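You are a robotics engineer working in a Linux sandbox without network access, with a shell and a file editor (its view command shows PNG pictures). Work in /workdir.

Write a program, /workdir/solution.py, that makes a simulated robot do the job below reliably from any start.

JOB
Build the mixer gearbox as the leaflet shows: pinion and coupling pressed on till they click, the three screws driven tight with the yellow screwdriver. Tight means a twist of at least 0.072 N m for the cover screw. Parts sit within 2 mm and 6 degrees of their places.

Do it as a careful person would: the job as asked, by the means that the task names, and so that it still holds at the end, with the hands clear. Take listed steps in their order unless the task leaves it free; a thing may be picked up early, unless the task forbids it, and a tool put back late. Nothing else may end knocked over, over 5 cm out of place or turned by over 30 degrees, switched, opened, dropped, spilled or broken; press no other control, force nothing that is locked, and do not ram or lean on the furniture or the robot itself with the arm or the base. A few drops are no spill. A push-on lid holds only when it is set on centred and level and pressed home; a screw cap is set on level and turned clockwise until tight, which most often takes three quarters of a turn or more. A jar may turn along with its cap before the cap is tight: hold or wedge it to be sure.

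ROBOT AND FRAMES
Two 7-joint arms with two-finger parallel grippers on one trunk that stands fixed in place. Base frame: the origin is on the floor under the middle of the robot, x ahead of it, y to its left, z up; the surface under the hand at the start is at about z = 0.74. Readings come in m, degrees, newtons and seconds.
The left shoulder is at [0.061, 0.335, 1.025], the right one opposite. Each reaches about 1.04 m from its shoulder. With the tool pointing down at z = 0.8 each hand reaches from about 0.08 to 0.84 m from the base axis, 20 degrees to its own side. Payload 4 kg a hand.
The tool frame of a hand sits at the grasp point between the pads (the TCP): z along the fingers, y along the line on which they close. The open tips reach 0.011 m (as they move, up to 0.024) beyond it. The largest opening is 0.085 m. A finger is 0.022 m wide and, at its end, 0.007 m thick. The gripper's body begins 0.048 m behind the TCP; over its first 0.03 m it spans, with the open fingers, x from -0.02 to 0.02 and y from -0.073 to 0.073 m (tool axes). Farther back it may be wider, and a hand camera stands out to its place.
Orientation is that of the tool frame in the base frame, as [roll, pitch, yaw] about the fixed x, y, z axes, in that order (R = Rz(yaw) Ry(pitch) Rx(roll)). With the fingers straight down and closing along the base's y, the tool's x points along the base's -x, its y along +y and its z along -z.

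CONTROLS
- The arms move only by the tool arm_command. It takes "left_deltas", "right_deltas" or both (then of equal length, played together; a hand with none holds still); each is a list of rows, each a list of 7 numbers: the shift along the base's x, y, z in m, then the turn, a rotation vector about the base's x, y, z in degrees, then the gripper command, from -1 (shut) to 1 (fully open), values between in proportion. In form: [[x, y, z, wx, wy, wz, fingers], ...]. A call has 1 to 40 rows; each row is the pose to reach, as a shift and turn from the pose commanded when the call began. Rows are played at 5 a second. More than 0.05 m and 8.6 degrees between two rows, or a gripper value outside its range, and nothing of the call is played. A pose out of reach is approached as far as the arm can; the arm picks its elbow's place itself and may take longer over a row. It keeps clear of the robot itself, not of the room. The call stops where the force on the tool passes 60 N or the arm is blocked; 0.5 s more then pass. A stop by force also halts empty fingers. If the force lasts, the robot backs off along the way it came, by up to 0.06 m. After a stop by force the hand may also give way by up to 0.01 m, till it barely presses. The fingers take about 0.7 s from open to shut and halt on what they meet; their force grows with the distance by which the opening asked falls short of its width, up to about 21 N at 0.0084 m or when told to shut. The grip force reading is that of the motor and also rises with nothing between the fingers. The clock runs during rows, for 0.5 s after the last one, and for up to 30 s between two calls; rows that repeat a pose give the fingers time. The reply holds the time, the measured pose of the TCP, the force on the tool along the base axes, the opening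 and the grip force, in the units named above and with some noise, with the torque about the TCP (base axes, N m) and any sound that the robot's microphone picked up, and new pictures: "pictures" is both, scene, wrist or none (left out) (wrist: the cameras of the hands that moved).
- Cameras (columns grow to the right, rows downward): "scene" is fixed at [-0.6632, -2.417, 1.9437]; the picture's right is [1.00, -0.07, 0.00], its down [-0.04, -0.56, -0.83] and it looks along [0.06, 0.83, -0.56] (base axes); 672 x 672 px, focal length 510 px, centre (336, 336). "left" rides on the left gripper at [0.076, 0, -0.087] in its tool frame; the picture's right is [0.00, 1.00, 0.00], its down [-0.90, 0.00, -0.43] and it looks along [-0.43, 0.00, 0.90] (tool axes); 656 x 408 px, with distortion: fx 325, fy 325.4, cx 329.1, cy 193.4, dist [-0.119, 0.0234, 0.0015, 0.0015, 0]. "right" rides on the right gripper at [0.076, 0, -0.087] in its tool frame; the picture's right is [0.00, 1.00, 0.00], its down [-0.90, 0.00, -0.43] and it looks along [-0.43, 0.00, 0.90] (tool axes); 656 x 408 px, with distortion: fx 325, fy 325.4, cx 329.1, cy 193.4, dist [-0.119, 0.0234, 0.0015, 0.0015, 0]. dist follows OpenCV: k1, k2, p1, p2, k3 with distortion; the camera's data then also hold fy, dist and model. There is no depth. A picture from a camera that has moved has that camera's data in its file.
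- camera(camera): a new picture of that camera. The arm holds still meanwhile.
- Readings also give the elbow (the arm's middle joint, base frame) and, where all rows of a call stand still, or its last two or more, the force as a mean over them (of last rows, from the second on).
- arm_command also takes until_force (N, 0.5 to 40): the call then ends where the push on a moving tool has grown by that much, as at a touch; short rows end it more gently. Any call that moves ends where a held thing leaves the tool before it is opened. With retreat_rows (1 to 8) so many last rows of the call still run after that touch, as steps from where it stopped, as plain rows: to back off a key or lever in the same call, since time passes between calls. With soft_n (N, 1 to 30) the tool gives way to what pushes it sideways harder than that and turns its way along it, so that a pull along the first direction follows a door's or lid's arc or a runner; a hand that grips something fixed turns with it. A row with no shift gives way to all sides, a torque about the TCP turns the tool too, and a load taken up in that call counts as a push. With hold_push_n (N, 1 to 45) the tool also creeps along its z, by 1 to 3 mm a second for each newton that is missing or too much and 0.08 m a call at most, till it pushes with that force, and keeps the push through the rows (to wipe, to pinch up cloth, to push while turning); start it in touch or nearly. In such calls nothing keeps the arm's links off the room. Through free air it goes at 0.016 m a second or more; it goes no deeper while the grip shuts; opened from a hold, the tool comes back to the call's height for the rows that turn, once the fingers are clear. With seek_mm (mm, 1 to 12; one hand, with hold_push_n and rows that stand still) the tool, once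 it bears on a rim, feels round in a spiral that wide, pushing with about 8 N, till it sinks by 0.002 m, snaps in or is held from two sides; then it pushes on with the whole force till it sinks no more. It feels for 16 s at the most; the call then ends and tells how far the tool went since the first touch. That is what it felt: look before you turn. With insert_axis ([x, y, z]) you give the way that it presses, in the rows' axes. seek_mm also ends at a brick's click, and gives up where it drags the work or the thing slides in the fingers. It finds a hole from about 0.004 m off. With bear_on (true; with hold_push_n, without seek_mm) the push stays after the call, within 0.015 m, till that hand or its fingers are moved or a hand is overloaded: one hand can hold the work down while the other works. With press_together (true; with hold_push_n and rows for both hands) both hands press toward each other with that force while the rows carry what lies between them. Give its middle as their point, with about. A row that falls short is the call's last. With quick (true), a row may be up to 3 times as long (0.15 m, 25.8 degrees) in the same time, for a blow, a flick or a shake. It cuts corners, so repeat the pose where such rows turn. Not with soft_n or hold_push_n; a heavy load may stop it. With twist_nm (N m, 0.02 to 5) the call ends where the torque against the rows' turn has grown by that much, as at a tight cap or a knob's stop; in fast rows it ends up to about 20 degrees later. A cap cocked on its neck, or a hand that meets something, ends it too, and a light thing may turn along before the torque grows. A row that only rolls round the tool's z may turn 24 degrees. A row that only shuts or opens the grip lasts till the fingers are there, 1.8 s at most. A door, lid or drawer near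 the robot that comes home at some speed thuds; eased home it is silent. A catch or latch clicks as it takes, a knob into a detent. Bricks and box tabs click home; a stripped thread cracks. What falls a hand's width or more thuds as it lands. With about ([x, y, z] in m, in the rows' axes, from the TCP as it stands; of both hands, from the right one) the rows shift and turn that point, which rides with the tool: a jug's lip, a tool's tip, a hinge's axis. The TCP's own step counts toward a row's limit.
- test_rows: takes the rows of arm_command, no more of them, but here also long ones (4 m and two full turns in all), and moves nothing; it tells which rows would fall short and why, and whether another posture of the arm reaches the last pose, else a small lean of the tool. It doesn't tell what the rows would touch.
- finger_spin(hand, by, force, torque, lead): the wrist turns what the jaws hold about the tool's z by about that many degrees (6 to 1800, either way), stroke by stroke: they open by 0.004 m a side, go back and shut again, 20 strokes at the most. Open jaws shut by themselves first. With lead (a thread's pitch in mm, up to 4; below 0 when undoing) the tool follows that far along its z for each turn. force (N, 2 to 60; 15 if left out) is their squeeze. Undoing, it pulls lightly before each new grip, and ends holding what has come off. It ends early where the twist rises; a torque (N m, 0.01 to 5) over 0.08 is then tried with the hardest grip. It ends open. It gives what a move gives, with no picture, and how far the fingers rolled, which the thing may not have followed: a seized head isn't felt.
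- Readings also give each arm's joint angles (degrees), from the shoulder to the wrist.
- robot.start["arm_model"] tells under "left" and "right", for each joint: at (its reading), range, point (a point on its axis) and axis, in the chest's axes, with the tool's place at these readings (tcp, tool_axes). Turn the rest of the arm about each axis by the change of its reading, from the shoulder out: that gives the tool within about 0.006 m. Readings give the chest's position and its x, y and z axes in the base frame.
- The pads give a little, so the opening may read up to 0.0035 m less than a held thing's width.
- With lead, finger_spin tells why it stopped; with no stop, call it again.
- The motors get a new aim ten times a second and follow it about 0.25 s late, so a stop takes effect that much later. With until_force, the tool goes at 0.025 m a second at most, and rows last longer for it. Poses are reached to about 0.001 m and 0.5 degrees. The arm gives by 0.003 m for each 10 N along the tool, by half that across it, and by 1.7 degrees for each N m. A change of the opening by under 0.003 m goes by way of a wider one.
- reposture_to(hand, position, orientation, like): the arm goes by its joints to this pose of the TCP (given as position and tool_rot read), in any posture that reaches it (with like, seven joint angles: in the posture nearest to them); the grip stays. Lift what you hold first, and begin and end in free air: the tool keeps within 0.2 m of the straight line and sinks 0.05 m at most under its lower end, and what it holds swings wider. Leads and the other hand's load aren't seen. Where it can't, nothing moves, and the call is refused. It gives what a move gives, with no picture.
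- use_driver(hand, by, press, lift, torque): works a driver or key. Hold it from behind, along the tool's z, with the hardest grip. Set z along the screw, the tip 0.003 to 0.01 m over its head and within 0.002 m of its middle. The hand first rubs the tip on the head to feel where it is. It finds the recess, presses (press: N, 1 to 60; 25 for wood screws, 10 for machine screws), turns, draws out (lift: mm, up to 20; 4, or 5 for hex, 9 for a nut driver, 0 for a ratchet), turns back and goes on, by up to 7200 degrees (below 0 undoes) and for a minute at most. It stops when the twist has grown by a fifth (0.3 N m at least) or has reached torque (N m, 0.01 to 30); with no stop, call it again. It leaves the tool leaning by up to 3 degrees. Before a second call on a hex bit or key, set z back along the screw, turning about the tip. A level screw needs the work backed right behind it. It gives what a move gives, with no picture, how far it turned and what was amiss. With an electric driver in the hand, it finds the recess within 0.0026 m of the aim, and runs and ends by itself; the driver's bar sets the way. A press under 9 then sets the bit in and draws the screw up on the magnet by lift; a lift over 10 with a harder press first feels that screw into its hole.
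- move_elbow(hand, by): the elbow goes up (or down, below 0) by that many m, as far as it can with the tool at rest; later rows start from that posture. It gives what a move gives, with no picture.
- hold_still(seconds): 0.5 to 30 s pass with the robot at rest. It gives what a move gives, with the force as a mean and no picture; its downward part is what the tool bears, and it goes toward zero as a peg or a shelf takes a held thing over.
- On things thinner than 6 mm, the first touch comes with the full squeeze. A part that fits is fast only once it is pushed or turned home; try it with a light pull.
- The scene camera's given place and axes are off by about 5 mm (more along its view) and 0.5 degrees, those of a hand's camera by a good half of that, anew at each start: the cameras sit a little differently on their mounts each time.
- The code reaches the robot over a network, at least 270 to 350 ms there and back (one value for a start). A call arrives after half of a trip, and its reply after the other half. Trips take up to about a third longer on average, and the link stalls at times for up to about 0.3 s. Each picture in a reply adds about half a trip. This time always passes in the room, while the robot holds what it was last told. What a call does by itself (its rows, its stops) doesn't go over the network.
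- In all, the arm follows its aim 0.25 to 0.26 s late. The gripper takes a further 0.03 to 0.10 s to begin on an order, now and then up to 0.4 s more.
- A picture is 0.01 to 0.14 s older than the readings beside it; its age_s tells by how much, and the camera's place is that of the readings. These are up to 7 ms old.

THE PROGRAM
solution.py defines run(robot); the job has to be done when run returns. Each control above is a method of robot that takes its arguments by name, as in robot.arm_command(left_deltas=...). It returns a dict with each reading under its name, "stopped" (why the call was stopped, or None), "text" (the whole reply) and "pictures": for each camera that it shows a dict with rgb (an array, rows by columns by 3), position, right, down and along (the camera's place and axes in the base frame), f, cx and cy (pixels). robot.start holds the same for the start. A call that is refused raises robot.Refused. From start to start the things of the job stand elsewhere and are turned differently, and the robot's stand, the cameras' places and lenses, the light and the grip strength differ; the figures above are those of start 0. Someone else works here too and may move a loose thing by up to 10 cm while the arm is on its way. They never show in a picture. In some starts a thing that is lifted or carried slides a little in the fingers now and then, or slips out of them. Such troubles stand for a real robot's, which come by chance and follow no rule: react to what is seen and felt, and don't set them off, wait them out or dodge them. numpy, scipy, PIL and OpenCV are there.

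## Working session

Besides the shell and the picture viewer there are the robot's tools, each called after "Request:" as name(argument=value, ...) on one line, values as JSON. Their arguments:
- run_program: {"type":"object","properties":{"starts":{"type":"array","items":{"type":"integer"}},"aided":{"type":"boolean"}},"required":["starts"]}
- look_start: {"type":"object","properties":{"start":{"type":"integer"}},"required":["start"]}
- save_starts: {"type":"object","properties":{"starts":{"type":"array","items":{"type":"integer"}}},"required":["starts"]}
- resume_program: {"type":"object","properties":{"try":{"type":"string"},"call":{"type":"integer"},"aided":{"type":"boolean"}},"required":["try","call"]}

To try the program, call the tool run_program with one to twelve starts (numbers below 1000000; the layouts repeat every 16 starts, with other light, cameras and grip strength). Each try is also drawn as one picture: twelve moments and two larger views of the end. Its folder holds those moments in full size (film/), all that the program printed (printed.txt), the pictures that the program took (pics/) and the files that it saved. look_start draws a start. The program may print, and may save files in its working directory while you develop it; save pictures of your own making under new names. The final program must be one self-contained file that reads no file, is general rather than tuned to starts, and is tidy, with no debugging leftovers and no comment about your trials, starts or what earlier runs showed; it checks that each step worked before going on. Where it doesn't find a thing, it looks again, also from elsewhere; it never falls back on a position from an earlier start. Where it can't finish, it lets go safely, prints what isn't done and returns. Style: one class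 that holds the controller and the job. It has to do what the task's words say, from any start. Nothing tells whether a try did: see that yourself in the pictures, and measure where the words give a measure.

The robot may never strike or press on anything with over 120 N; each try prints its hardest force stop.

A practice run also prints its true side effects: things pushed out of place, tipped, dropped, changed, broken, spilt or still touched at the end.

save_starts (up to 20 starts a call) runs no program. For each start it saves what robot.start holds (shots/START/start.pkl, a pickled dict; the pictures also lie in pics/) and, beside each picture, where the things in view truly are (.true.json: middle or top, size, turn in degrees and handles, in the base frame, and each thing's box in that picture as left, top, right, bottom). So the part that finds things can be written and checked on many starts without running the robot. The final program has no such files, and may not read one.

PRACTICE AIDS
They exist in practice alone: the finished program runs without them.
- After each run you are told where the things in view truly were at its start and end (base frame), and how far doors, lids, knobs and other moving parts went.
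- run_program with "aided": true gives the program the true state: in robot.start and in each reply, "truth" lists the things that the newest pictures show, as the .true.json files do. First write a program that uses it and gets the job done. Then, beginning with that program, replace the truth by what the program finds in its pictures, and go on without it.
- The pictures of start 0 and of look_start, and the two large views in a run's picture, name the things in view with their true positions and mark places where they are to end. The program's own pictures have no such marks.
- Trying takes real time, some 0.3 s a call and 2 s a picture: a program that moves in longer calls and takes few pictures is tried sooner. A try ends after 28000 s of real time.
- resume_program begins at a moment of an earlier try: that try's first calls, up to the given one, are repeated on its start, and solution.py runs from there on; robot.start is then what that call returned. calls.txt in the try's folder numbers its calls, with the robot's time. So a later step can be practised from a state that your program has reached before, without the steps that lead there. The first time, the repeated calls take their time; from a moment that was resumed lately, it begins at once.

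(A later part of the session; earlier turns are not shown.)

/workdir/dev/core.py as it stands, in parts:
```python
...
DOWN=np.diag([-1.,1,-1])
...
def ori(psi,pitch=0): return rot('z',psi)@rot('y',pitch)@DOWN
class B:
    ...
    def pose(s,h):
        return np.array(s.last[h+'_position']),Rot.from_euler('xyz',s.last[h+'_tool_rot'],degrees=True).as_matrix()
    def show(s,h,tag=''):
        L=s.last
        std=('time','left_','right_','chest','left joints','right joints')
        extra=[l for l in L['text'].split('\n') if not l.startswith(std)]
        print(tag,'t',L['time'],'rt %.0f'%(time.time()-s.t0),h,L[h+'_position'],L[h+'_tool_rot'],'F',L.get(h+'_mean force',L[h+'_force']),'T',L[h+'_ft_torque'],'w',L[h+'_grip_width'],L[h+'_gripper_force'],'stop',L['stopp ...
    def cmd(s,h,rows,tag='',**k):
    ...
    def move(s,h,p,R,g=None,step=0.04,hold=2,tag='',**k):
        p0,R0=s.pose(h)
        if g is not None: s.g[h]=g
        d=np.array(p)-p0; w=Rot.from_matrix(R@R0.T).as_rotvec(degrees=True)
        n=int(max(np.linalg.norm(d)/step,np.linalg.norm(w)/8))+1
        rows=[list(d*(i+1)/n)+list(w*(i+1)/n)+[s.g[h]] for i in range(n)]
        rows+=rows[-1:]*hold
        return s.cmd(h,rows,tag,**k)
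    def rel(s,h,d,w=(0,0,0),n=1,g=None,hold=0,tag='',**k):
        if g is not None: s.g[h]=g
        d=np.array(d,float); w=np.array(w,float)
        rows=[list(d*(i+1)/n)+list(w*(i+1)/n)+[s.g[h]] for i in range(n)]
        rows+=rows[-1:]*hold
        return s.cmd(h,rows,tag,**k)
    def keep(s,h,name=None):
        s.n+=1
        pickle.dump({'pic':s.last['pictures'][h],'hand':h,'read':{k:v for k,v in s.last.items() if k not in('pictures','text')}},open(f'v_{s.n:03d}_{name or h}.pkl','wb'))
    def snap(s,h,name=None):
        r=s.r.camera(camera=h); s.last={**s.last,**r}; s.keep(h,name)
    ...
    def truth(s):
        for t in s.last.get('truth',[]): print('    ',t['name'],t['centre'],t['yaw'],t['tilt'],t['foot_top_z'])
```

View /tmp/a.png

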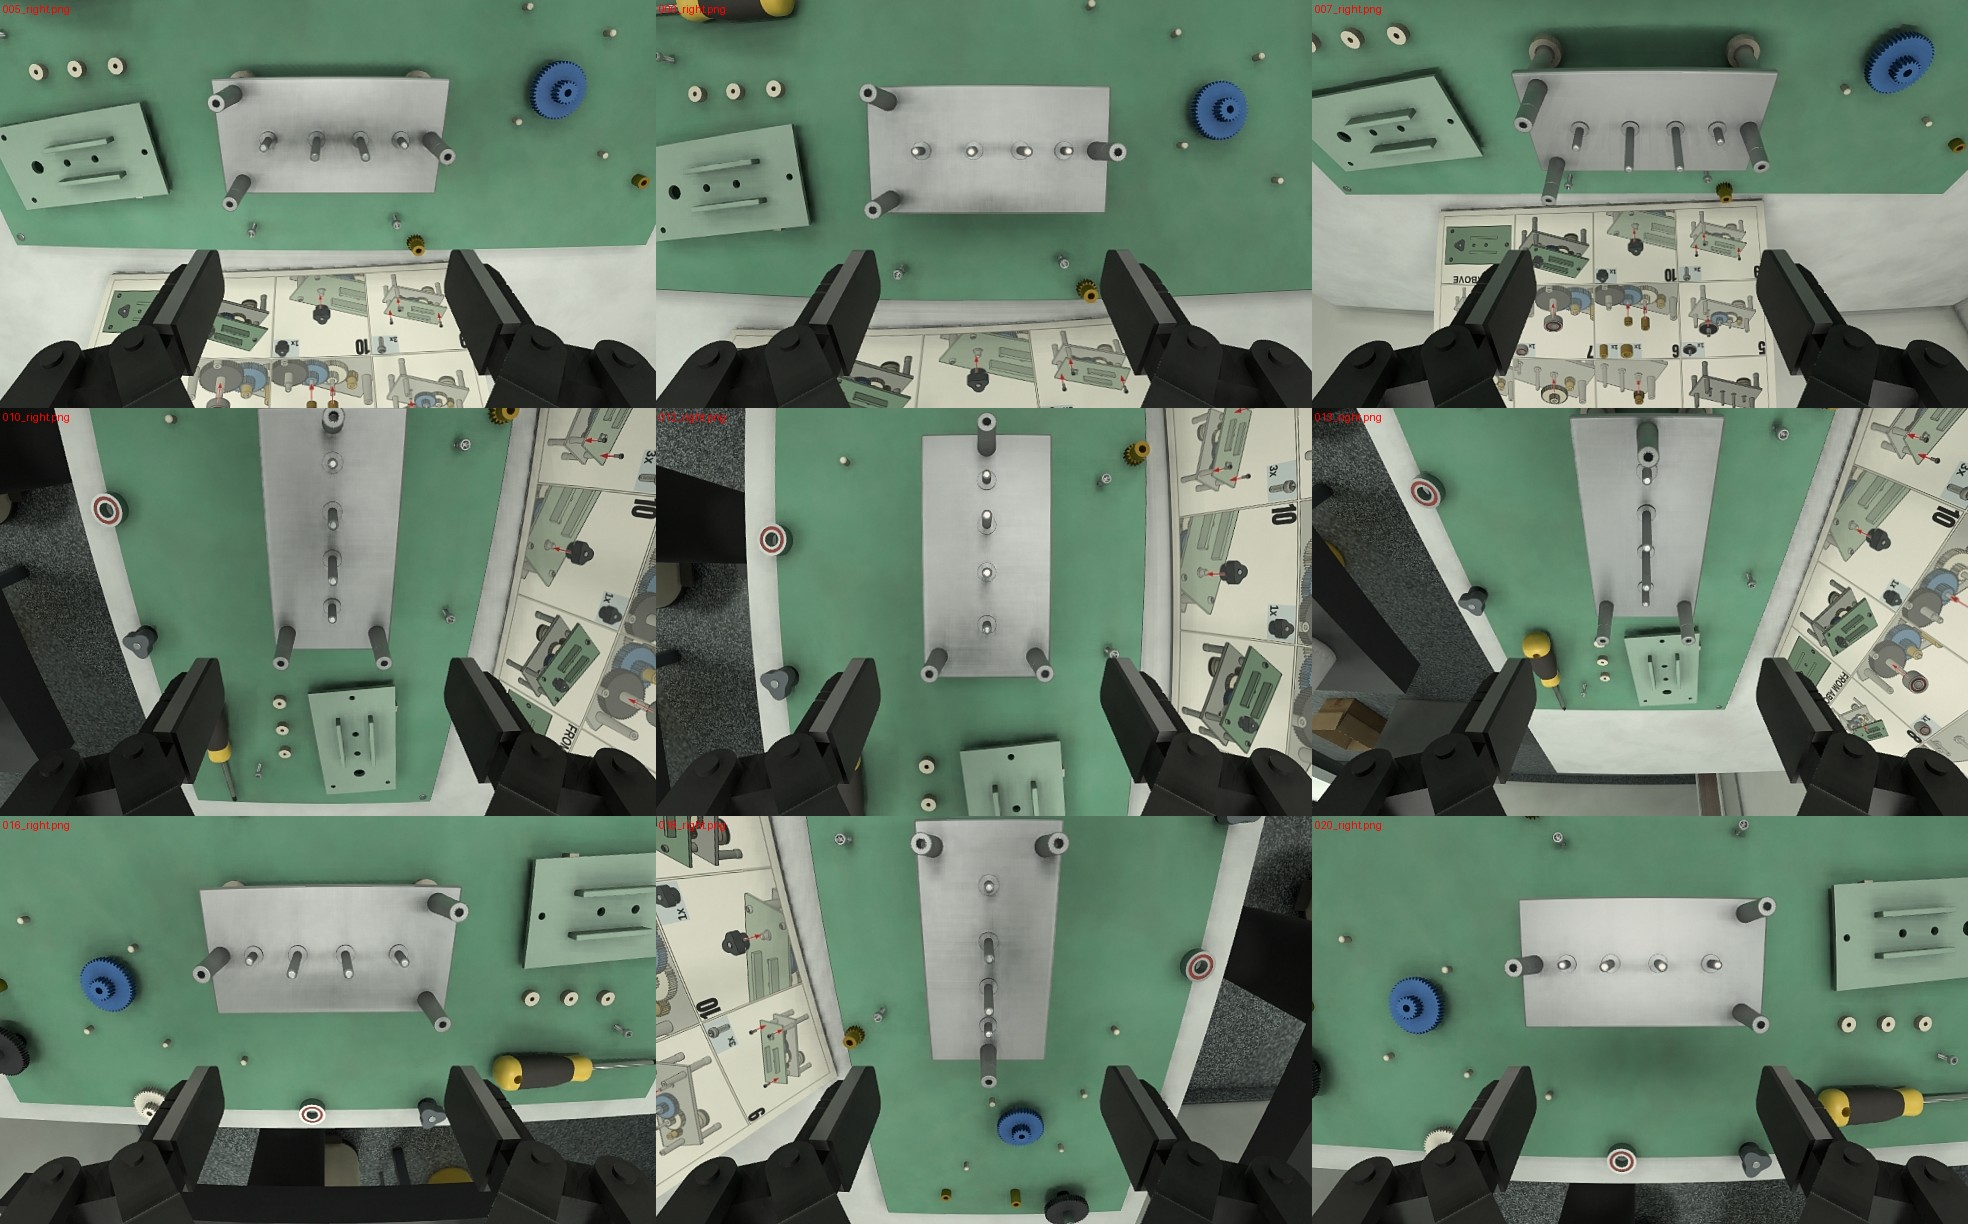

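```bash
cd /workdir; cat > dev/vis.py <<'EOF'
import numpy as np, cv2, pickle, glob
from scipy.spatial.transform import Rotation as Rot
from scipy.optimize import least_squares
class View:
    def __init__(s,pic,hand=None,err=None):
        s.rgb=pic['rgb']; s.hand=hand; s.pic=pic
        R=np.stack([pic['right'],pic['down'],pic['along']],1); u,_,v=np.linalg.svd(R); s.R0=u@v; s.p0=np.array(pic['position'],float)
        s.f=np.array([pic['f'],pic.get('fy',pic['f'])]); s.c=np.array([pic['cx'],pic['cy']]); s.k=np.array(pic.get('dist',[0]*5),float)
        s.set(np.zeros(6) if err is None else err)
    def set(s,e):
        s.p=s.p0+s.R0@e[:3]; s.R=s.R0@Rot.from_rotvec(e[3:6]).as_matrix()
    def proj(s,X):
        q=(np.asarray(X)-s.p)@s.R; x=q[...,0]/q[...,2]; y=q[...,1]/q[...,2]; r=x*x+y*y; k=s.k
        d=1+r*(k[0]+r*(k[1]+r*k[4]))
        return np.stack([x*d+2*k[2]*x*y+k[3]*(r+2*x*x),y*d+k[2]*(r+2*y*y)+2*k[3]*x*y],-1)*s.f+s.c
    def ray(s,uv):
        uv=np.asarray(uv,float); K=np.array([[s.f[0],0,s.c[0]],[0,s.f[1],s.c[1]],[0,0,1]])
        n=cv2.undistortPointsIter(uv.reshape(-1,1,2),K,s.k,None,None,(3,30,1e-9)).reshape(uv.shape)
        d=np.concatenate([n,np.ones(n.shape[:-1]+(1,))],-1)@s.R.T
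        return d
    def onz(s,uv,z):
        d=s.ray(uv); return s.p+d*((z-s.p[2])/d[...,2:3])
    def ortho(s,c,half,res,z=None):
        g=np.arange(-half,half+res/2,res); X,Y=np.meshgrid(-g,-g,indexing='ij')
        P=np.stack([X+c[0],Y+c[1],np.full_like(X,c[2])],-1); uv=s.proj(P).astype(np.float32)
        return cv2.remap(s.rgb,uv[...,0],uv[...,1],cv2.INTER_CUBIC),P
def load(pat):
    out=[]
    for f in sorted(glob.glob(pat)):
        d=pickle.load(open(f,'rb')); v=View(d['pic'],d['hand']); v.read=d['read']; v.name=f; out.append(v)
    return out
def dot(v,P,r,search=0.006):
    res=0.0002; im,G=v.ortho(P,search+2.5*r,res); g=im.astype(np.float32).mean(2)
    n=int(2.0*r/res); a=np.hypot(*np.meshgrid(np.arange(-n,n+1),np.arange(-n,n+1)))*res
    T=np.clip((a-r)/0.0006+0.5,0,1).astype(np.float32); M=(a<1.75*r).astype(np.float32)
    T=(T-(T*M).sum()/M.sum())*M
    S=cv2.matchTemplate(g,T,cv2.TM_CCORR)/np.abs(T).sum()*2
    i,j=np.unravel_index(S.argmax(),S.shape)
    if not(0<i<S.shape[0]-1 and 0<j<S.shape[1]-1): return None,0
    di=(S[i-1,j]-S[i+1,j])/2/(S[i-1,j]-2*S[i,j]+S[i+1,j]); dj=(S[i,j-1]-S[i,j+1])/2/(S[i,j-1]-2*S[i,j]+S[i,j+1])
    Q=G[i+n,j+n]-np.array([di,dj,0])*res
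    return v.proj(Q),S[i,j]
EOF
cat > /tmp/t.py <<'EOF'
import sys; sys.path.insert(0,'/workdir/dev')
from vis import *
np.set_printoptions(precision=3,suppress=True,linewidth=160)
V=load('/workdir/runs/004_start13/v_*.pkl')
v=V[0]
for uv,z in [((216,102),.85),((230,203),.85),((447,156),.85),((37,72),.764),((75,69),.764),((115,66),.764)]: print(v.onz(np.array(uv),z)-[.59,-.1,0])
P0=np.array([v.onz(np.array(uv),z) for uv,z in [((216,102),.85),((230,203),.85),((447,156),.85),((37,72),.764),((75,69),.764),((115,66),.764)]])
E={'left':np.zeros(6),'right':np.zeros(6)}
P=P0.copy()
for it in range(3):
    obs=[]
    for i,v in enumerate(V):
        v.set(E[v.hand])
        for j in range(6):
            uv=v.proj(P[j])
            if not(10<uv[0]<646 and 10<uv[1]<400): continue
            q,sc=dot(v,P[j],0.0025 if j<3 else 0.0022,0.007 if it==0 else 0.002)
            if q is not None and sc>60: obs.append((i,j,q,sc))
    def res(x):
        r=[]
        for i,j,q,sc in obs:
            v=V[i]; v.set(x[:6] if v.hand=='right' else x[6:12]); r+=list(v.proj(x[12:].reshape(-1,3)[j])-q)
        return np.array(r)
    o=least_squares(res,np.r_[E['right'],E['left'],P.ravel()],loss='soft_l1',f_scale=0.2,x_scale=1e-3)
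    x=o.x; E={'right':x[:6],'left':x[6:12]}; P=x[12:].reshape(-1,3)
    r=res(x).reshape(-1,2)
    print(len(obs),'median',np.median(np.hypot(*r.T)))
print(x[:12].reshape(4,3)*1000); print((P-[.59,-.1,0])*1000)
for i in range(len(V)):
    print(i,V[i].hand,V[i].pic['age_s'],' '.join('%d:(%.2f %.2f)'%(j,*r[k]) for k,(ii,j,q,sc) in enumerate(obs) if ii==i))
pickle.dump(E,open('/workdir/runs/004_start13/E.pkl','wb'))
EOF
python3 /tmp/t.py
```

```text
[-0.034 -0.067  0.85 ]
[ 0.033 -0.067  0.85 ]
[-0.     0.074  0.85 ]
[-0.054 -0.262  0.764]
[-0.054 -0.223  0.764]
[-0.054 -0.184  0.764]
102 median 0.2181284206272824
103 median 0.21625347382681415
103 median 0.2131611746080621
[[-1.959 -1.307  0.139]
 [ 0.124  2.043 -0.265]
 [-3.77  -2.104 -2.943]
 [-0.244 -0.683 -3.326]]
[[ -34.129  -70.238  846.584]
 [  34.085  -70.192  846.569]
 [  -0.062   74.16   846.36 ]
 [ -55.128 -267.066  760.66 ]
 [ -55.095 -226.817  760.783]
 [ -55.103 -186.823  760.54 ]]
0 right 0.042 0:(-0.03 -0.34) 1:(0.15 -0.12) 2:(0.05 -0.34) 3:(-0.30 -0.40) 4:(-0.29 -0.29) 5:(-0.12 -0.29)
1 right 0.028 0:(0.15 -0.03) 1:(0.26 0.08) 2:(0.20 0.09) 3:(-0.06 -0.05) 4:(0.03 0.02) 5:(0.03 0.11)
2 right 0.04 0:(-0.09 -0.03) 1:(-0.00 0.16) 2:(0.16 0.12) 4:(-0.10 -0.19) 5:(-0.14 -0.20)
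3 right 0.033 0:(-0.01 0.00) 1:(0.07 0.09) 2:(0.05 -0.10) 3:(0.10 0.18) 4:(0.01 0.16) 5:(0.11 0.16)
4 right 0.025 0:(-0.14 -0.42) 1:(-0.23 -0.45) 3:(0.12 -0.27) 4:(-0.00 -0.22) 5:(-0.08 -0.14)
5 right 0.041 0:(0.02 -0.08) 1:(-0.11 -0.12) 2:(0.00 0.08) 4:(0.04 0.00) 5:(0.05 -0.06)
6 right 0.03 0:(0.12 -0.35) 1:(0.21 -0.30) 2:(-0.06 -0.80) 3:(0.30 -0.15) 4:(0.18 -0.05)
7 right 0.022 0:(-0.26 -0.01) 1:(-0.51 0.09) 2:(-0.26 0.17) 4:(-0.13 0.04) 5:(-0.08 0.08)
8 right 0.025 0:(-0.14 0.05) 1:(-0.24 -0.02) 2:(-0.16 0.01) 3:(-0.07 0.07) 4:(-0.01 0.06) 5:(0.05 0.02)
9 right 0.041 0:(0.19 0.05) 1:(0.11 -0.13) 2:(0.22 0.11)
10 right 0.043 0:(-0.11 -0.14) 1:(-0.08 -0.20) 2:(-0.03 -0.15)
11 right 0.035 0:(-0.08 0.12) 1:(-0.12 0.11) 2:(-0.05 0.17) 3:(-0.33 0.23) 4:(-0.17 0.14) 5:(-0.11 -0.02)
12 right 0.027 0:(0.13 0.14) 1:(0.17 0.12) 2:(0.10 0.17) 3:(0.13 0.04) 4:(0.24 0.25) 5:(0.31 0.13)
13 right 0.029 0:(0.22 0.43) 1:(0.31 0.59) 2:(0.38 0.50) 3:(0.13 0.28) 4:(0.09 0.39) 5:(0.04 0.42)
14 left 0.032 0:(-0.20 0.31) 1:(-0.20 0.25) 2:(-0.35 0.27) 3:(-0.28 0.04) 4:(-0.24 0.10) 5:(-0.19 0.10)
15 left 0.055 0:(0.27 0.31) 1:(0.26 0.25) 2:(0.09 0.49) 4:(0.49 0.03) 5:(0.43 -0.01)
16 left 0.034 0:(-0.08 0.05) 1:(-0.07 -0.09) 2:(-0.28 -0.13)
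17 left 0.026 0:(-0.02 -0.10) 1:(0.11 -0.20) 2:(0.00 -0.26)
18 left 0.045 0:(-0.21 -0.28) 1:(-0.20 -0.31) 2:(-0.20 -0.59)
19 left 0.028 0:(0.05 0.07) 1:(0.22 0.13) 2:(0.26 -0.10) 5:(0.09 0.13)
20 left 0.04 0:(0.15 -0.20) 1:(0.05 -0.34) 2:(-0.02 -0.02)
21 left 0.025 0:(0.15 -0.08) 1:(0.10 0.06) 2:(-0.01 0.08)
```

```bash
cd /workdir; cat >> dev/core.py <<'EOF'
def tip(w):
    L=0.05715; s=np.sin(np.radians(-5.9))+w/2/L
    return 0.011+L*(np.sqrt(1-s*s)-np.cos(np.radians(39.9)))
def gcmd(w): return float(np.clip(w/0.085*2-1,-1,1))
EOF
cat > solution.py <<'EOF'
import sys; sys.path.insert(0,'/workdir/dev')
from core import *
def run(robot):
    b=B(robot)
    S=np.array([0.42,0.05,0.98])
    def show(h,name,p,dia,ztip,psi,pitch=0,hh=0.01):
        o='right' if h=='left' else 'left'; sg=1 if h=='left' else -1
        R=ori(psi,pitch); w=dia+0.014
        P=np.array([p[0],p[1],ztip])-R[:,2]*tip(dia)
        b.move(o,[0.4,-0.35*sg,1.1],DOWN)
        b.move(h,P+[0,0,0.13],R,g=gcmd(w))
        b.move(h,P+[0,0,0.02],R,pictures='wrist'); b.keep(h,name+'_pre')
        b.move(h,P,R,step=0.01)
        b.rel(h,[0,0,0],g=-1,hold=2,tag='close')
        b.rel(h,[0,0,0.15],n=6,pictures='wrist',hold=2); b.keep(h,name+'_held')
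        b.move(h,S,ori(90*sg,0))
        Rh=ori(90*sg,90)
        b.move(h,S-Rh[:,2]*0.02,Rh)
        b.move(o,S+[0.076-0.01,0,0.10-0.087],DOWN,pictures='wrist'); b.keep(o,name+'_side')
        b.rel(o,[0,-0.03*sg,0.0],hold=2)
        Rh=ori(90*sg,135)
        b.move(h,S-Rh[:,2]*0.02,Rh); b.snap(o,name+'_under'); b.truth()
        b.move(o,[0.4,-0.35*sg,1.1],DOWN)
        b.move(h,S,ori(90*sg,0))
        b.move(h,P+[0,0,0.13],R)
        b.move(h,P+[0,0,0.004],R)
        b.rel(h,[0,0,-0.006],n=6,until_force=2,tag='down')
        b.rel(h,[0,0,0],g=gcmd(w),hold=1)
        b.rel(h,[0,0,0.13],n=5)
    show('left','white',[0.41,0.094],0.043,0.757,0)
    show('left','blue',[0.555,0.097],0.047,0.764,90)
    show('left','black',[0.49,0.235],0.053,0.773,0)
    show('left','long',[0.554,0.226],0.013,0.762,0)
    show('left','bearing',[0.405,-0.08],0.028,0.757,0)
    show('right','coupling',[0.409,-0.203],0.024,0.766,0)
    show('right','pinion',[0.716,-0.01],0.011,0.7655,0,-10)
    show('right','screw',[0.502,-0.393],0.009,0.767,0)
EOF
```

```text
(no output)
```

Request:
run_program(starts=[13], aided=true)

```text
start 13: the program ran to its end; ended at 371 s after 152 calls; force stops 0; side effects: none; picture: runs/005_start13/film.png
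truly, at the start (base frame, m): white gear middle [0.41, 0.094, 0.763], turned 37.0 degrees; blue gear middle [0.555, 0.097, 0.767], turned -95.0 degrees; black gear middle [0.49, 0.235, 0.78], turned 20.0 degrees; long bush middle [0.554, 0.226, 0.763], turned -113.0 degrees; short bush middle [0.643, 0.226, 0.759], turned 170.0 degrees; ball bearing middle [0.405, -0.08, 0.759], turned 117.0 degrees; gearbox cover middle [0.619, -0.345, 0.772], turned -84.0 degrees; brass pinion middle [0.716, -0.01, 0.763], turned -41.0 degrees; cover screw middle [0.696, -0.178, 0.763], turned -41.0 degrees; cover screw middle [0.686, -0.035, 0.763], turned 57.0 degrees; cover screw middle [0.502, -0.393, 0.763], turned 146.0 degrees; drive coupling middle [0.409, -0.203, 0.764], turned 40.0 degrees; gear case middle [0.59, -0.1, 0.802], turned -90.0 degrees; cross screwdriver middle [0.46, -0.365, 0.769], turned -90.0 degrees; green work board middle [0.565, -0.1, 0.752], turned -90.0 degrees; leaflet middle [0.858, -0.157, 0.873], turned -87.0 degrees
truly, at the end (base frame, m): white gear middle [0.408, 0.093, 0.763], turned 37.0 degrees; blue gear middle [0.556, 0.096, 0.767], turned -95.0 degrees; black gear middle [0.488, 0.236, 0.78], turned 20.0 degrees; long bush middle [0.553, 0.226, 0.763], turned -113.0 degrees; short bush middle [0.643, 0.226, 0.759], turned 170.0 degrees; gearbox cover middle [0.619, -0.345, 0.772], turned -84.0 degrees; brass pinion middle [0.716, -0.011, 0.763], turned -39.0 degrees; cover screw middle [0.696, -0.178, 0.763], turned -41.0 degrees; cover screw middle [0.686, -0.035, 0.763], turned 58.0 degrees; cover screw middle [0.505, -0.391, 0.763], turned 147.0 degrees; drive coupling middle [0.412, -0.195, 0.764], turned 38.0 degrees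; cross screwdriver middle [0.46, -0.365, 0.769], turned -90.0 degrees; gear case middle [0.59, -0.1, 0.802], turned -90.0 degrees; green work board middle [0.565, -0.1, 0.752], turned -90.0 degrees; leaflet middle [0.858, -0.157, 0.873], turned -87.0 degrees
20.0 0 [0.754, 0.805]
     long bush [0.553, 0.226, 0.763] -113.0 0 [0.754, 0.772]
     short bush [0.643, 0.226, 0.759] 170.0 0 [0.754, 0.763]
     gearbox cover [0.619, -0.345, 0.772] -84.0 0 [0.764, 0.78]
     brass pinion [0.716, -0.011, 0.763] -39.0 0 [0.754, 0.772]
     cover screw [0.696, -0.178, 0.763] -41.0 0 [0.754, 0.772]
     cover screw [0.686, -0.035, 0.763] 58.0 0 [0.754, 0.772]
     cover screw [0.421, 0.056, 0.988] -37.0 121 [0.978, 0.998]
     drive coupling [0.412, -0.195, 0.764] 38.0 0 [0.754, 0.775]
     gear case [0.59, -0.1, 0.802] -90.0 0 [0.754, 0.85]
     green work board [0.565, -0.1, 0.752] -90.0 0 [0.74, 0.764]
     cross screwdriver [0.46, -0.365, 0.769] -90.0 0 [0.754, 0.785]
 t 354.9 rt 285 left [0.4001, 0.3504, 1.1009] [-179.9, 0.1, 180.0] F [-0.51, 0.26, 0.47] T [-0.05, 0.01, 0.04] w 0.0419 0.0 stop None ['hardest press of base, trunk or arm so far: 89 N', 'stops so far: 12']
 t 359.4 rt 289 right [0.4201, 0.0478, 0.9808] [179.7, -0.3, 90.1] F [-0.08, 0.39, 0.33] T [0.02, 0.03, -0.06] w 0.0086 21.5 stop None ['hardest press of base, trunk or arm so far: 89 N', 'stops so far: 12']
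 t 363.1 rt 293 right [0.4975, -0.393, 0.9201] [-179.8, 0.1, 179.8] F [-0.12, -0.52, -0.29] T [-0.03, 0.01, -0.02] w 0.0086 21.2 stop None ['hardest press of base, trunk or arm so far: 89 N', 'stops so far: 12']
 t 365.2 rt 295 right [0.5045, -0.3918, 0.7959] [-179.8, 0.2, -179.8] F [0.39, 0.17, -0.88] T [0.0, -0.02, 0.01] w 0.0086 21.3 stop None ['hardest press of base, trunk or arm so far: 89 N', 'stops so far: 12']
down t 367.5 rt 297 right [0.5055, -0.3907, 0.7911] [-179.8, 0.1, -179.8] F [-0.3, -0.5, -0.2] T [0.06, -0.01, 0.01] w 0.0086 21.8 stop stopped in row 6 (right hand): the force on the tool changed by as much as was asked; the commanded pose now lies on the row's line, as far along as the tool got ['hardest press of base, trunk or arm so far: 89 N', 'stops so far: 12', "stopped in row 6 (right hand): the force on the tool changed by as much as was asked; the commanded pose now lies on the row's line, as far along as the tool got"]
 t 368.9 rt 299 right [0.5054, -0.3916, 0.7911] [-179.8, 0.1, -179.8] F [0.0, 0.02, 0.28] T [0.01, 0.0, 0.02] w 0.0229 0.1 stop None ['hardest press of base, trunk or arm so far: 89 N', 'stops so far: 12']
 t 371.0 rt 300 right [0.5043, -0.3902, 0.9215] [-179.8, 0.2, -179.8] F [0.0, 0.5, 0.1] T [-0.01, 0.0, 0.03] w 0.0229 0.1 stop None ['hardest press of base, trunk or arm so far: 89 N', 'stops so far: 12']
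```

```bash
cd /workdir; grep -v '^     ' runs/005_start13/printed.txt | grep -n -v 'stop None' | cut -c1-420 | head -30; grep -n 'bearing\|white' runs/005_start13/printed.txt | head; cat > dev/vm.py <<'EOF'
import sys,pickle
from PIL import Image, ImageDraw
# usage: vm.py out cols scale x0,y0,x1,y1|- files.pkl...
out,cols,scale,crop=sys.argv[1],int(sys.argv[2]),float(sys.argv[3]),sys.argv[4]
fs=sys.argv[5:]
ims=[Image.open(f).convert('RGB') if f.endswith('png') else Image.fromarray(pickle.load(open(f,'rb'))['pic']['rgb']) for f in fs]
if crop!='-': ims=[i.crop(eval(crop)) for i in ims]
w,h=int(max(i.width for i in ims)*scale),int(max(i.height for i in ims)*scale)
W=Image.new('RGB',(w*cols,h*((len(ims)+cols-1)//cols)))
for i,(im,f) in enumerate(zip(ims,fs)):
    im=im.resize((int(im.width*scale),int(im.height*scale)),Image.LANCZOS); ImageDraw.Draw(im).text((3,3),f.split('/')[-1],fill=(255,0,0))
    W.paste(im,(w*(i%cols),h*(i//cols)))
W.save(out)
EOF
cd runs/005_start13; python3 ../../dev/vm.py /tmp/a.png 4 0.75 - v_*side.pkl v_*under.pkl
```

```text
11: t 28.5 rt 20 left [0.4172, 0.0783, 0.9843] [-1.4, -50.6, 91.9] F [0.3, 0.6, -0.2] T [0.02, 0.02, -0.03] w 0.0427 22.1 stop stopped in row 7 (left hand): the arm was blocked; the commanded pose is now the measured one ['the left forearm leant on something, up to 58 N', 'hardest press of base, trunk or arm so far: 35 N', 'stops so far: 1', 'stopped in row 7 (left hand): the arm was blocked; the commanded pose is no
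13: t 34.8 rt 25 left [0.4142, 0.0561, 0.9823] [-0.1, -68.1, 89.8] F [0.7, 0.7, -0.7] T [-0.02, -0.01, 0.01] w 0.0427 21.3 stop stopped in row 4 (left hand): the arm was blocked (upper arm on something outside); the commanded pose is now the measured one ['the left upper arm leant on something, up to 63 N', 'hardest press of base, trunk or arm so far: 45 N', 'stops so far: 2', 'stopped in row 4 (left hand): the arm w
16:down t 43.7 rt 32 left [0.409, 0.0926, 0.7795] [-179.8, 0.0, -180.0] F [0.4, 0.5, -0.2] T [0.03, -0.01, 0.0] w 0.0427 21.7 stop stopped in row 6 (left hand): the force on the tool changed by as much as was asked; the commanded pose now lies on the row's line, as far along as the tool got ['hardest press of base, trunk or arm so far: 45 N', 'stops so far: 2', "stopped in row 6 (left hand): the force on the tool cha
26: t 66.9 rt 47 left [0.4174, 0.0658, 0.9823] [-168.5, -85.2, -102.0] F [0.2, -0.3, -0.5] T [0.03, 0.01, 0.01] w 0.0471 21.5 stop stopped in row 13 (left hand): the arm was blocked (upper arm on something outside); the commanded pose is now the measured one ['the left upper arm leant on something, up to 71 N', 'hardest press of base, trunk or arm so far: 71 N', 'stops so far: 3', 'stopped in row 13 (left hand): the 
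29: t 74.2 rt 58 left [0.4171, 0.0634, 0.9798] [-128.2, -88.7, -142.4] F [0.1, -0.6, -0.8] T [0.02, -0.02, -0.03] w 0.0471 22.2 stop stopped in row 2 (left hand): the arm was blocked; the commanded pose is now the measured one ['the left upper arm leant on something, up to 24 N', 'hardest press of base, trunk or arm so far: 71 N', 'stops so far: 4', 'stopped in row 2 (left hand): the arm was blocked; the commanded po
34:down t 88.2 rt 73 left [0.5559, 0.0963, 0.7832] [179.9, 0.0, -90.2] F [-0.2, 0.1, 0.1] T [-0.01, -0.02, 0.03] w 0.0471 22.1 stop stopped in row 6 (left hand): the force on the tool changed by as much as was asked; the commanded pose now lies on the row's line, as far along as the tool got ['hardest press of base, trunk or arm so far: 71 N', 'stops so far: 4', "stopped in row 6 (left hand): the force on the tool ch
44: t 112.6 rt 91 left [0.4188, 0.0652, 0.98] [-172.2, -84.8, -98.3] F [-0.5, -1.6, -1.6] T [-0.05, -0.01, -0.03] w 0.0525 22.1 stop stopped in row 13 (left hand): the arm was blocked; the commanded pose is now the measured one ['the left upper arm leant on something, up to 66 N', 'hardest press of base, trunk or arm so far: 71 N', 'stops so far: 5', 'stopped in row 13 (left hand): the arm was blocked; the commanded 
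47: t 118.9 rt 97 left [0.4184, 0.0631, 0.9779] [-164.7, -87.2, -106.0] F [-0.3, 0.3, -0.7] T [0.01, 0.0, 0.0] w 0.0525 21.8 stop stopped in row 2 (left hand): the arm was blocked; the commanded pose is now the measured one ['the left upper arm leant on something, up to 48 N', 'hardest press of base, trunk or arm so far: 71 N', 'stops so far: 6', 'stopped in row 2 (left hand): the arm was blocked; the commanded pose 
52:down t 133.9 rt 109 left [0.4891, 0.236, 0.7946] [179.8, 0.1, 179.9] F [-0.3, -0.4, 0.6] T [0.0, 0.02, 0.0] w 0.0525 21.6 stop stopped in row 5 (left hand): the force on the tool changed by as much as was asked; the commanded pose now lies on the row's line, as far along as the tool got ['hardest press of base, trunk or arm so far: 71 N', 'stops so far: 6', "stopped in row 5 (left hand): the force on the tool chan
62: t 157.4 rt 129 left [0.4159, 0.0686, 0.9805] [-163.7, -88.2, -107.4] F [0.57, -0.72, 0.05] T [-0.01, 0.01, -0.02] w 0.012 21.5 stop stopped in row 14 (left hand): the arm was blocked (upper arm on something outside); the commanded pose is now the measured one ['the left upper arm leant on something, up to 91 N', 'hardest press of base, trunk or arm so far: 89 N', 'stops so far: 7', 'stopped in row 14 (left hand):
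65: t 163.9 rt 136 left [0.4171, 0.0679, 0.9776] [-5.1, -85.5, 94.1] F [-0.3, -0.5, -1.1] T [0.0, 0.01, 0.0] w 0.012 21.9 stop stopped in row 3 (left hand): the arm was blocked; the commanded pose is now the measured one ['the left upper arm leant on something, up to 22 N', 'hardest press of base, trunk or arm so far: 89 N', 'stops so far: 8', 'stopped in row 3 (left hand): the arm was blocked; the commanded pose is 
70:down t 179.5 rt 152 left [0.5539, 0.2259, 0.7854] [180.0, 0.1, -180.0] F [-0.1, 0.1, 0.6] T [0.0, -0.03, -0.02] w 0.012 22.3 stop stopped in row 6 (left hand): the force on the tool changed by as much as was asked; the commanded pose now lies on the row's line, as far along as the tool got ['hardest press of base, trunk or arm so far: 89 N', 'stops so far: 8', "stopped in row 6 (left hand): the force on the tool c
83: t 209.8 rt 175 left [0.42, 0.0684, 0.9768] [0.1, -78.5, 89.5] F [1.0, -0.5, -0.5] T [-0.02, 0.01, 0.03] w 0.0281 21.8 stop stopped in row 3 (left hand): the arm was blocked (upper arm on something outside); the commanded pose is now the measured one ['the left upper arm leant on something, up to 31 N', 'hardest press of base, trunk or arm so far: 89 N', 'stops so far: 9', 'stopped in row 3 (left hand): the arm wa
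88:down t 225.4 rt 188 left [0.4035, -0.0809, 0.7812] [-180.0, -0.2, 179.6] F [-0.2, 0.0, 1.2] T [0.01, 0.03, 0.03] w 0.0281 21.4 stop stopped in row 6 (left hand): the force on the tool changed by as much as was asked; the commanded pose now lies on the row's line, as far along as the tool got ['hardest press of base, trunk or arm so far: 89 N', 'stops so far: 9', "stopped in row 6 (left hand): the force on the tool
101: t 257.7 rt 211 right [0.4197, 0.0319, 0.9736] [1.1, -70.0, -91.1] F [0.6, -0.3, 0.1] T [-0.01, 0.03, 0.0] w 0.0269 21.4 stop stopped in row 4 (right hand): the arm was blocked (upper arm on something outside); the commanded pose is now the measured one ['the right upper arm leant on something, up to 32 N', 'hardest press of base, trunk or arm so far: 89 N', 'stops so far: 10', 'stopped in row 4 (right hand): the
106:down t 273.3 rt 222 right [0.4121, -0.2017, 0.7899] [179.9, -0.1, -179.8] F [0.6, -0.2, 1.5] T [0.01, -0.02, -0.03] w 0.0269 21.2 stop stopped in row 6 (right hand): the force on the tool changed by as much as was asked; the commanded pose now lies on the row's line, as far along as the tool got ['hardest press of base, trunk or arm so far: 89 N', 'stops so far: 10', "stopped in row 6 (right hand): the force on t
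119: t 303.5 rt 245 right [0.4203, 0.0296, 0.9746] [4.7, -69.1, -94.8] F [-0.1, 0.4, -0.2] T [-0.01, 0.01, -0.03] w 0.0128 22.4 stop stopped in row 4 (right hand): the arm was blocked (upper arm on something outside); the commanded pose is now the measured one ['the right upper arm leant on something, up to 68 N', 'hardest press of base, trunk or arm so far: 89 N', 'stops so far: 11', 'stopped in row 4 (right hand): 
137: t 351.5 rt 282 right [0.4214, 0.0323, 0.973] [0.7, -58.6, -90.4] F [-0.5, 0.9, -0.7] T [0.02, -0.02, -0.06] w 0.0092 22.0 stop stopped in row 6 (right hand): the arm was blocked (forearm on something outside); the commanded pose is now the measured one ['the right forearm leant on something, up to 45 N', 'hardest press of base, trunk or arm so far: 89 N', 'stops so far: 12', 'stopped in row 6 (right hand): the a
142:down t 367.5 rt 297 right [0.5055, -0.3907, 0.7911] [-179.8, 0.1, -179.8] F [-0.3, -0.5, -0.2] T [0.06, -0.01, 0.01] w 0.0086 21.8 stop stopped in row 6 (right hand): the force on the tool changed by as much as was asked; the commanded pose now lies on the row's line, as far along as the tool got ['hardest press of base, trunk or arm so far: 89 N', 'stops so far: 12', "stopped in row 6 (right hand): the force on 
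12:     white gear [0.417, 0.066, 0.996] -139.0 129 [0.967, 1.025]
17:     ball bearing [0.405, -0.08, 0.759] 117.0 0 [0.754, 0.764]
44:     white gear [0.408, 0.093, 0.763] 37.0 0 [0.754, 0.771]
48:     ball bearing [0.405, -0.08, 0.759] 117.0 0 [0.754, 0.764]
75:     white gear [0.408, 0.093, 0.763] 37.0 0 [0.754, 0.771]
79:     ball bearing [0.405, -0.08, 0.759] 117.0 0 [0.754, 0.764]
108:     white gear [0.408, 0.093, 0.763] 37.0 0 [0.754, 0.771]
113:     ball bearing [0.405, -0.08, 0.759] 117.0 0 [0.754, 0.764]
141:     white gear [0.408, 0.093, 0.763] 37.0 0 [0.754, 0.771]
146:     ball bearing [0.42, 0.047, 0.98] 174.0 102 [0.96, 0.999]
```

View /tmp/a.png

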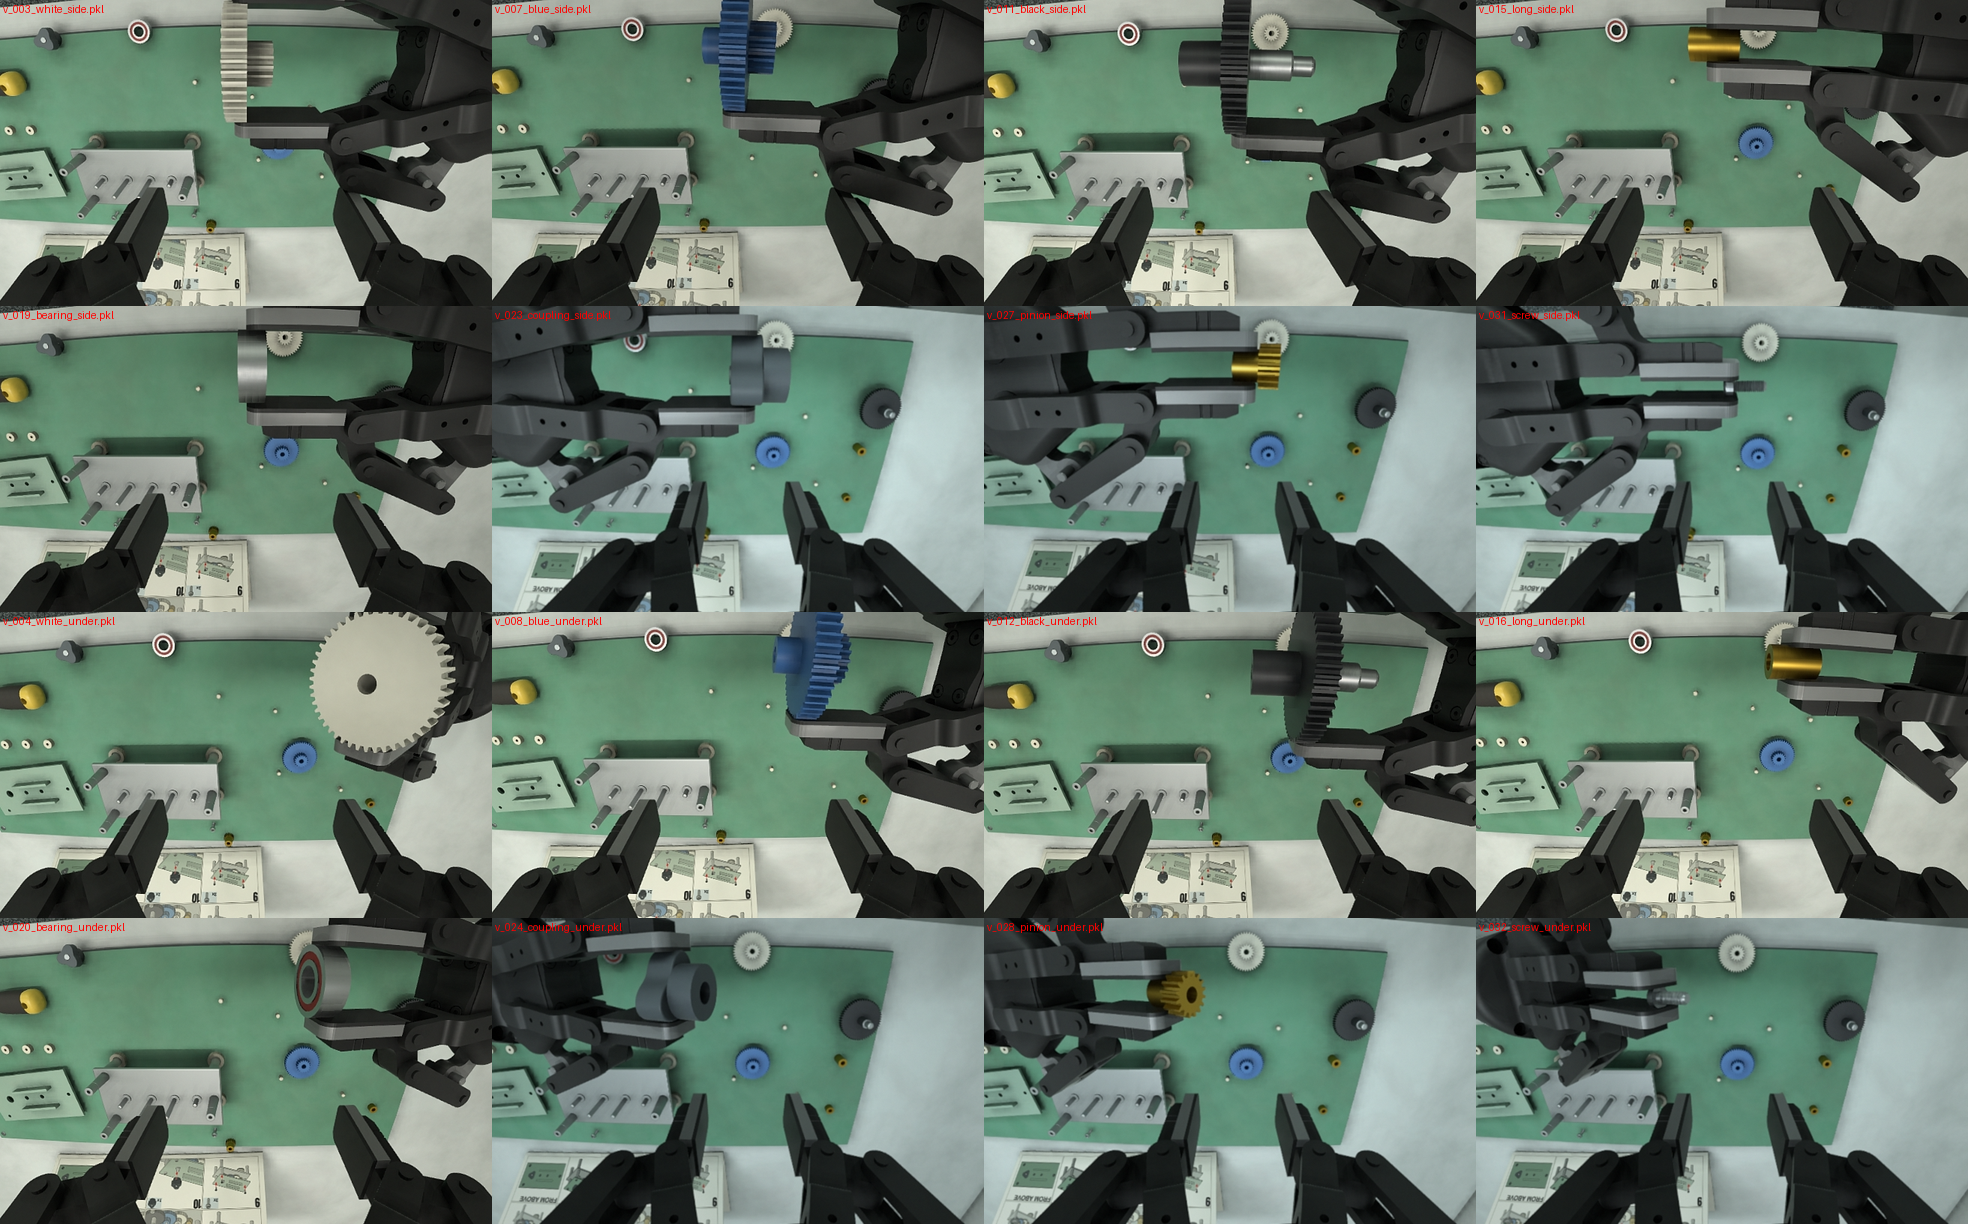

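```bash
cd /workdir; cat > /tmp/t.py <<'EOF'
import sys; sys.path.insert(0,'/workdir/dev')
from vis import *
E=pickle.load(open('/workdir/runs/004_start13/E.pkl','rb'))
V=load('/workdir/runs/005_start13/v_*side.pkl')
tiles=[]
for v in V:
    v.set(E[v.hand]); h='left' if v.hand=='right' else 'right'
    p=np.array(v.read[h+'_position']); R=Rot.from_euler('xyz',v.read[h+'_tool_rot'],degrees=True).as_matrix()
    res=0.000125
    zz=np.arange(-0.012,0.048,res); yy=np.arange(-0.03,0.03,res)
    P=p+zz[:,None,None]*R[:,2]+yy[None,:,None]*R[:,1]
    uv=v.proj(P).astype(np.float32); im=cv2.remap(v.rgb,uv[...,0],uv[...,1],cv2.INTER_CUBIC)
    im=(255*(im/255.)**0.7).astype(np.uint8)
    for z in range(-10,48,5):
        i=int((z/1000+0.012)/res); im[i,::4]=(255,0,0); cv2.putText(im,str(z),(0,i),0,0.4,(255,255,0))
    for y in range(-25,30,5):
        j=int((y/1000+0.03)/res); im[::4,j]=(255,0,0); cv2.putText(im,str(y),(j,470),0,0.4,(255,255,0))
    tiles.append(im[:480,:480]); print(v.name,(v.p-p)@R*1000,v.read[h+'_grip_width'])
cv2.imwrite('/tmp/a.png',np.vstack([np.hstack(tiles[:4]),np.hstack(tiles[4:])])[...,::-1])
EOF
python3 /tmp/t.py; grep close runs/005_start13/printed.txt | cut -c1-170
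```

```text
/workdir/runs/005_start13/v_003_white_side.pkl [100.03744615  11.87389478  17.66676557] 0.0427
/workdir/runs/005_start13/v_007_blue_side.pkl [99.06148851  3.65514164  9.00985643] 0.0471
/workdir/runs/005_start13/v_011_black_side.pkl [101.34375424  11.32156203  13.33304998] 0.0525
/workdir/runs/005_start13/v_015_long_side.pkl [99.5111843   4.08141562 16.96046568] 0.012
/workdir/runs/005_start13/v_019_bearing_side.pkl [98.60857655 10.50597781 24.49820201] 0.0281
/workdir/runs/005_start13/v_023_coupling_side.pkl [101.58701303 -12.05907118  17.15527784] 0.0269
/workdir/runs/005_start13/v_027_pinion_side.pkl [101.42846535 -10.87735366  15.03058576] 0.0128
/workdir/runs/005_start13/v_031_screw_side.pkl [104.36018419 -19.7368808   17.39404087] 0.0092
close t 10.3 rt 6 left [0.4114, 0.0945, 0.7794] [-180.0, 0.0, 180.0] F [-0.14, -0.06, -0.09] T [0.01, -0.02, 0.03] w 0.0427 21.6 stop None []
close t 57.9 rt 40 left [0.5546, 0.0965, 0.7833] [-179.9, 0.0, -90.2] F [-0.07, -0.24, 0.37] T [-0.04, -0.01, -0.01] w 0.0471 21.9 stop None ['hardest press of base, trun
close t 102.3 rt 82 left [0.4912, 0.2334, 0.7944] [-179.7, 0.1, 179.8] F [0.15, 0.14, 0.3] T [0.03, -0.02, 0.01] w 0.0525 21.3 stop None ['hardest press of base, trunk or
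close t 146.7 rt 118 left [0.555, 0.2257, 0.7851] [-179.6, -0.1, 179.9] F [-0.09, 0.18, -0.15] T [-0.04, 0.0, 0.03] w 0.012 22.1 stop None ['hardest press of base, trunk 
close t 193.2 rt 160 left [0.4037, -0.0811, 0.7811] [179.9, 0.1, -180.0] F [0.07, 0.12, -0.03] T [-0.01, 0.01, -0.01] w 0.0281 22.7 stop None ['hardest press of base, tru
close t 241.1 rt 198 right [0.4106, -0.2016, 0.7897] [-179.9, 0.1, 179.8] F [0.06, -0.15, 0.1] T [-0.01, 0.01, 0.01] w 0.0269 22.1 stop None ['hardest press of base, trun
close t 287.0 rt 231 right [0.7111, -0.0098, 0.788] [-180.0, 9.9, 179.7] F [-0.13, 0.15, 0.18] T [0.01, 0.0, -0.01] w 0.0128 21.7 stop None ['hardest press of base, trunk
close t 334.7 rt 266 right [0.5021, -0.3932, 0.7905] [179.7, 0.2, -179.8] F [-0.03, -0.07, 0.09] T [0.02, -0.01, 0.01] w 0.0092 21.6 stop None ['hardest press of base, tr
```

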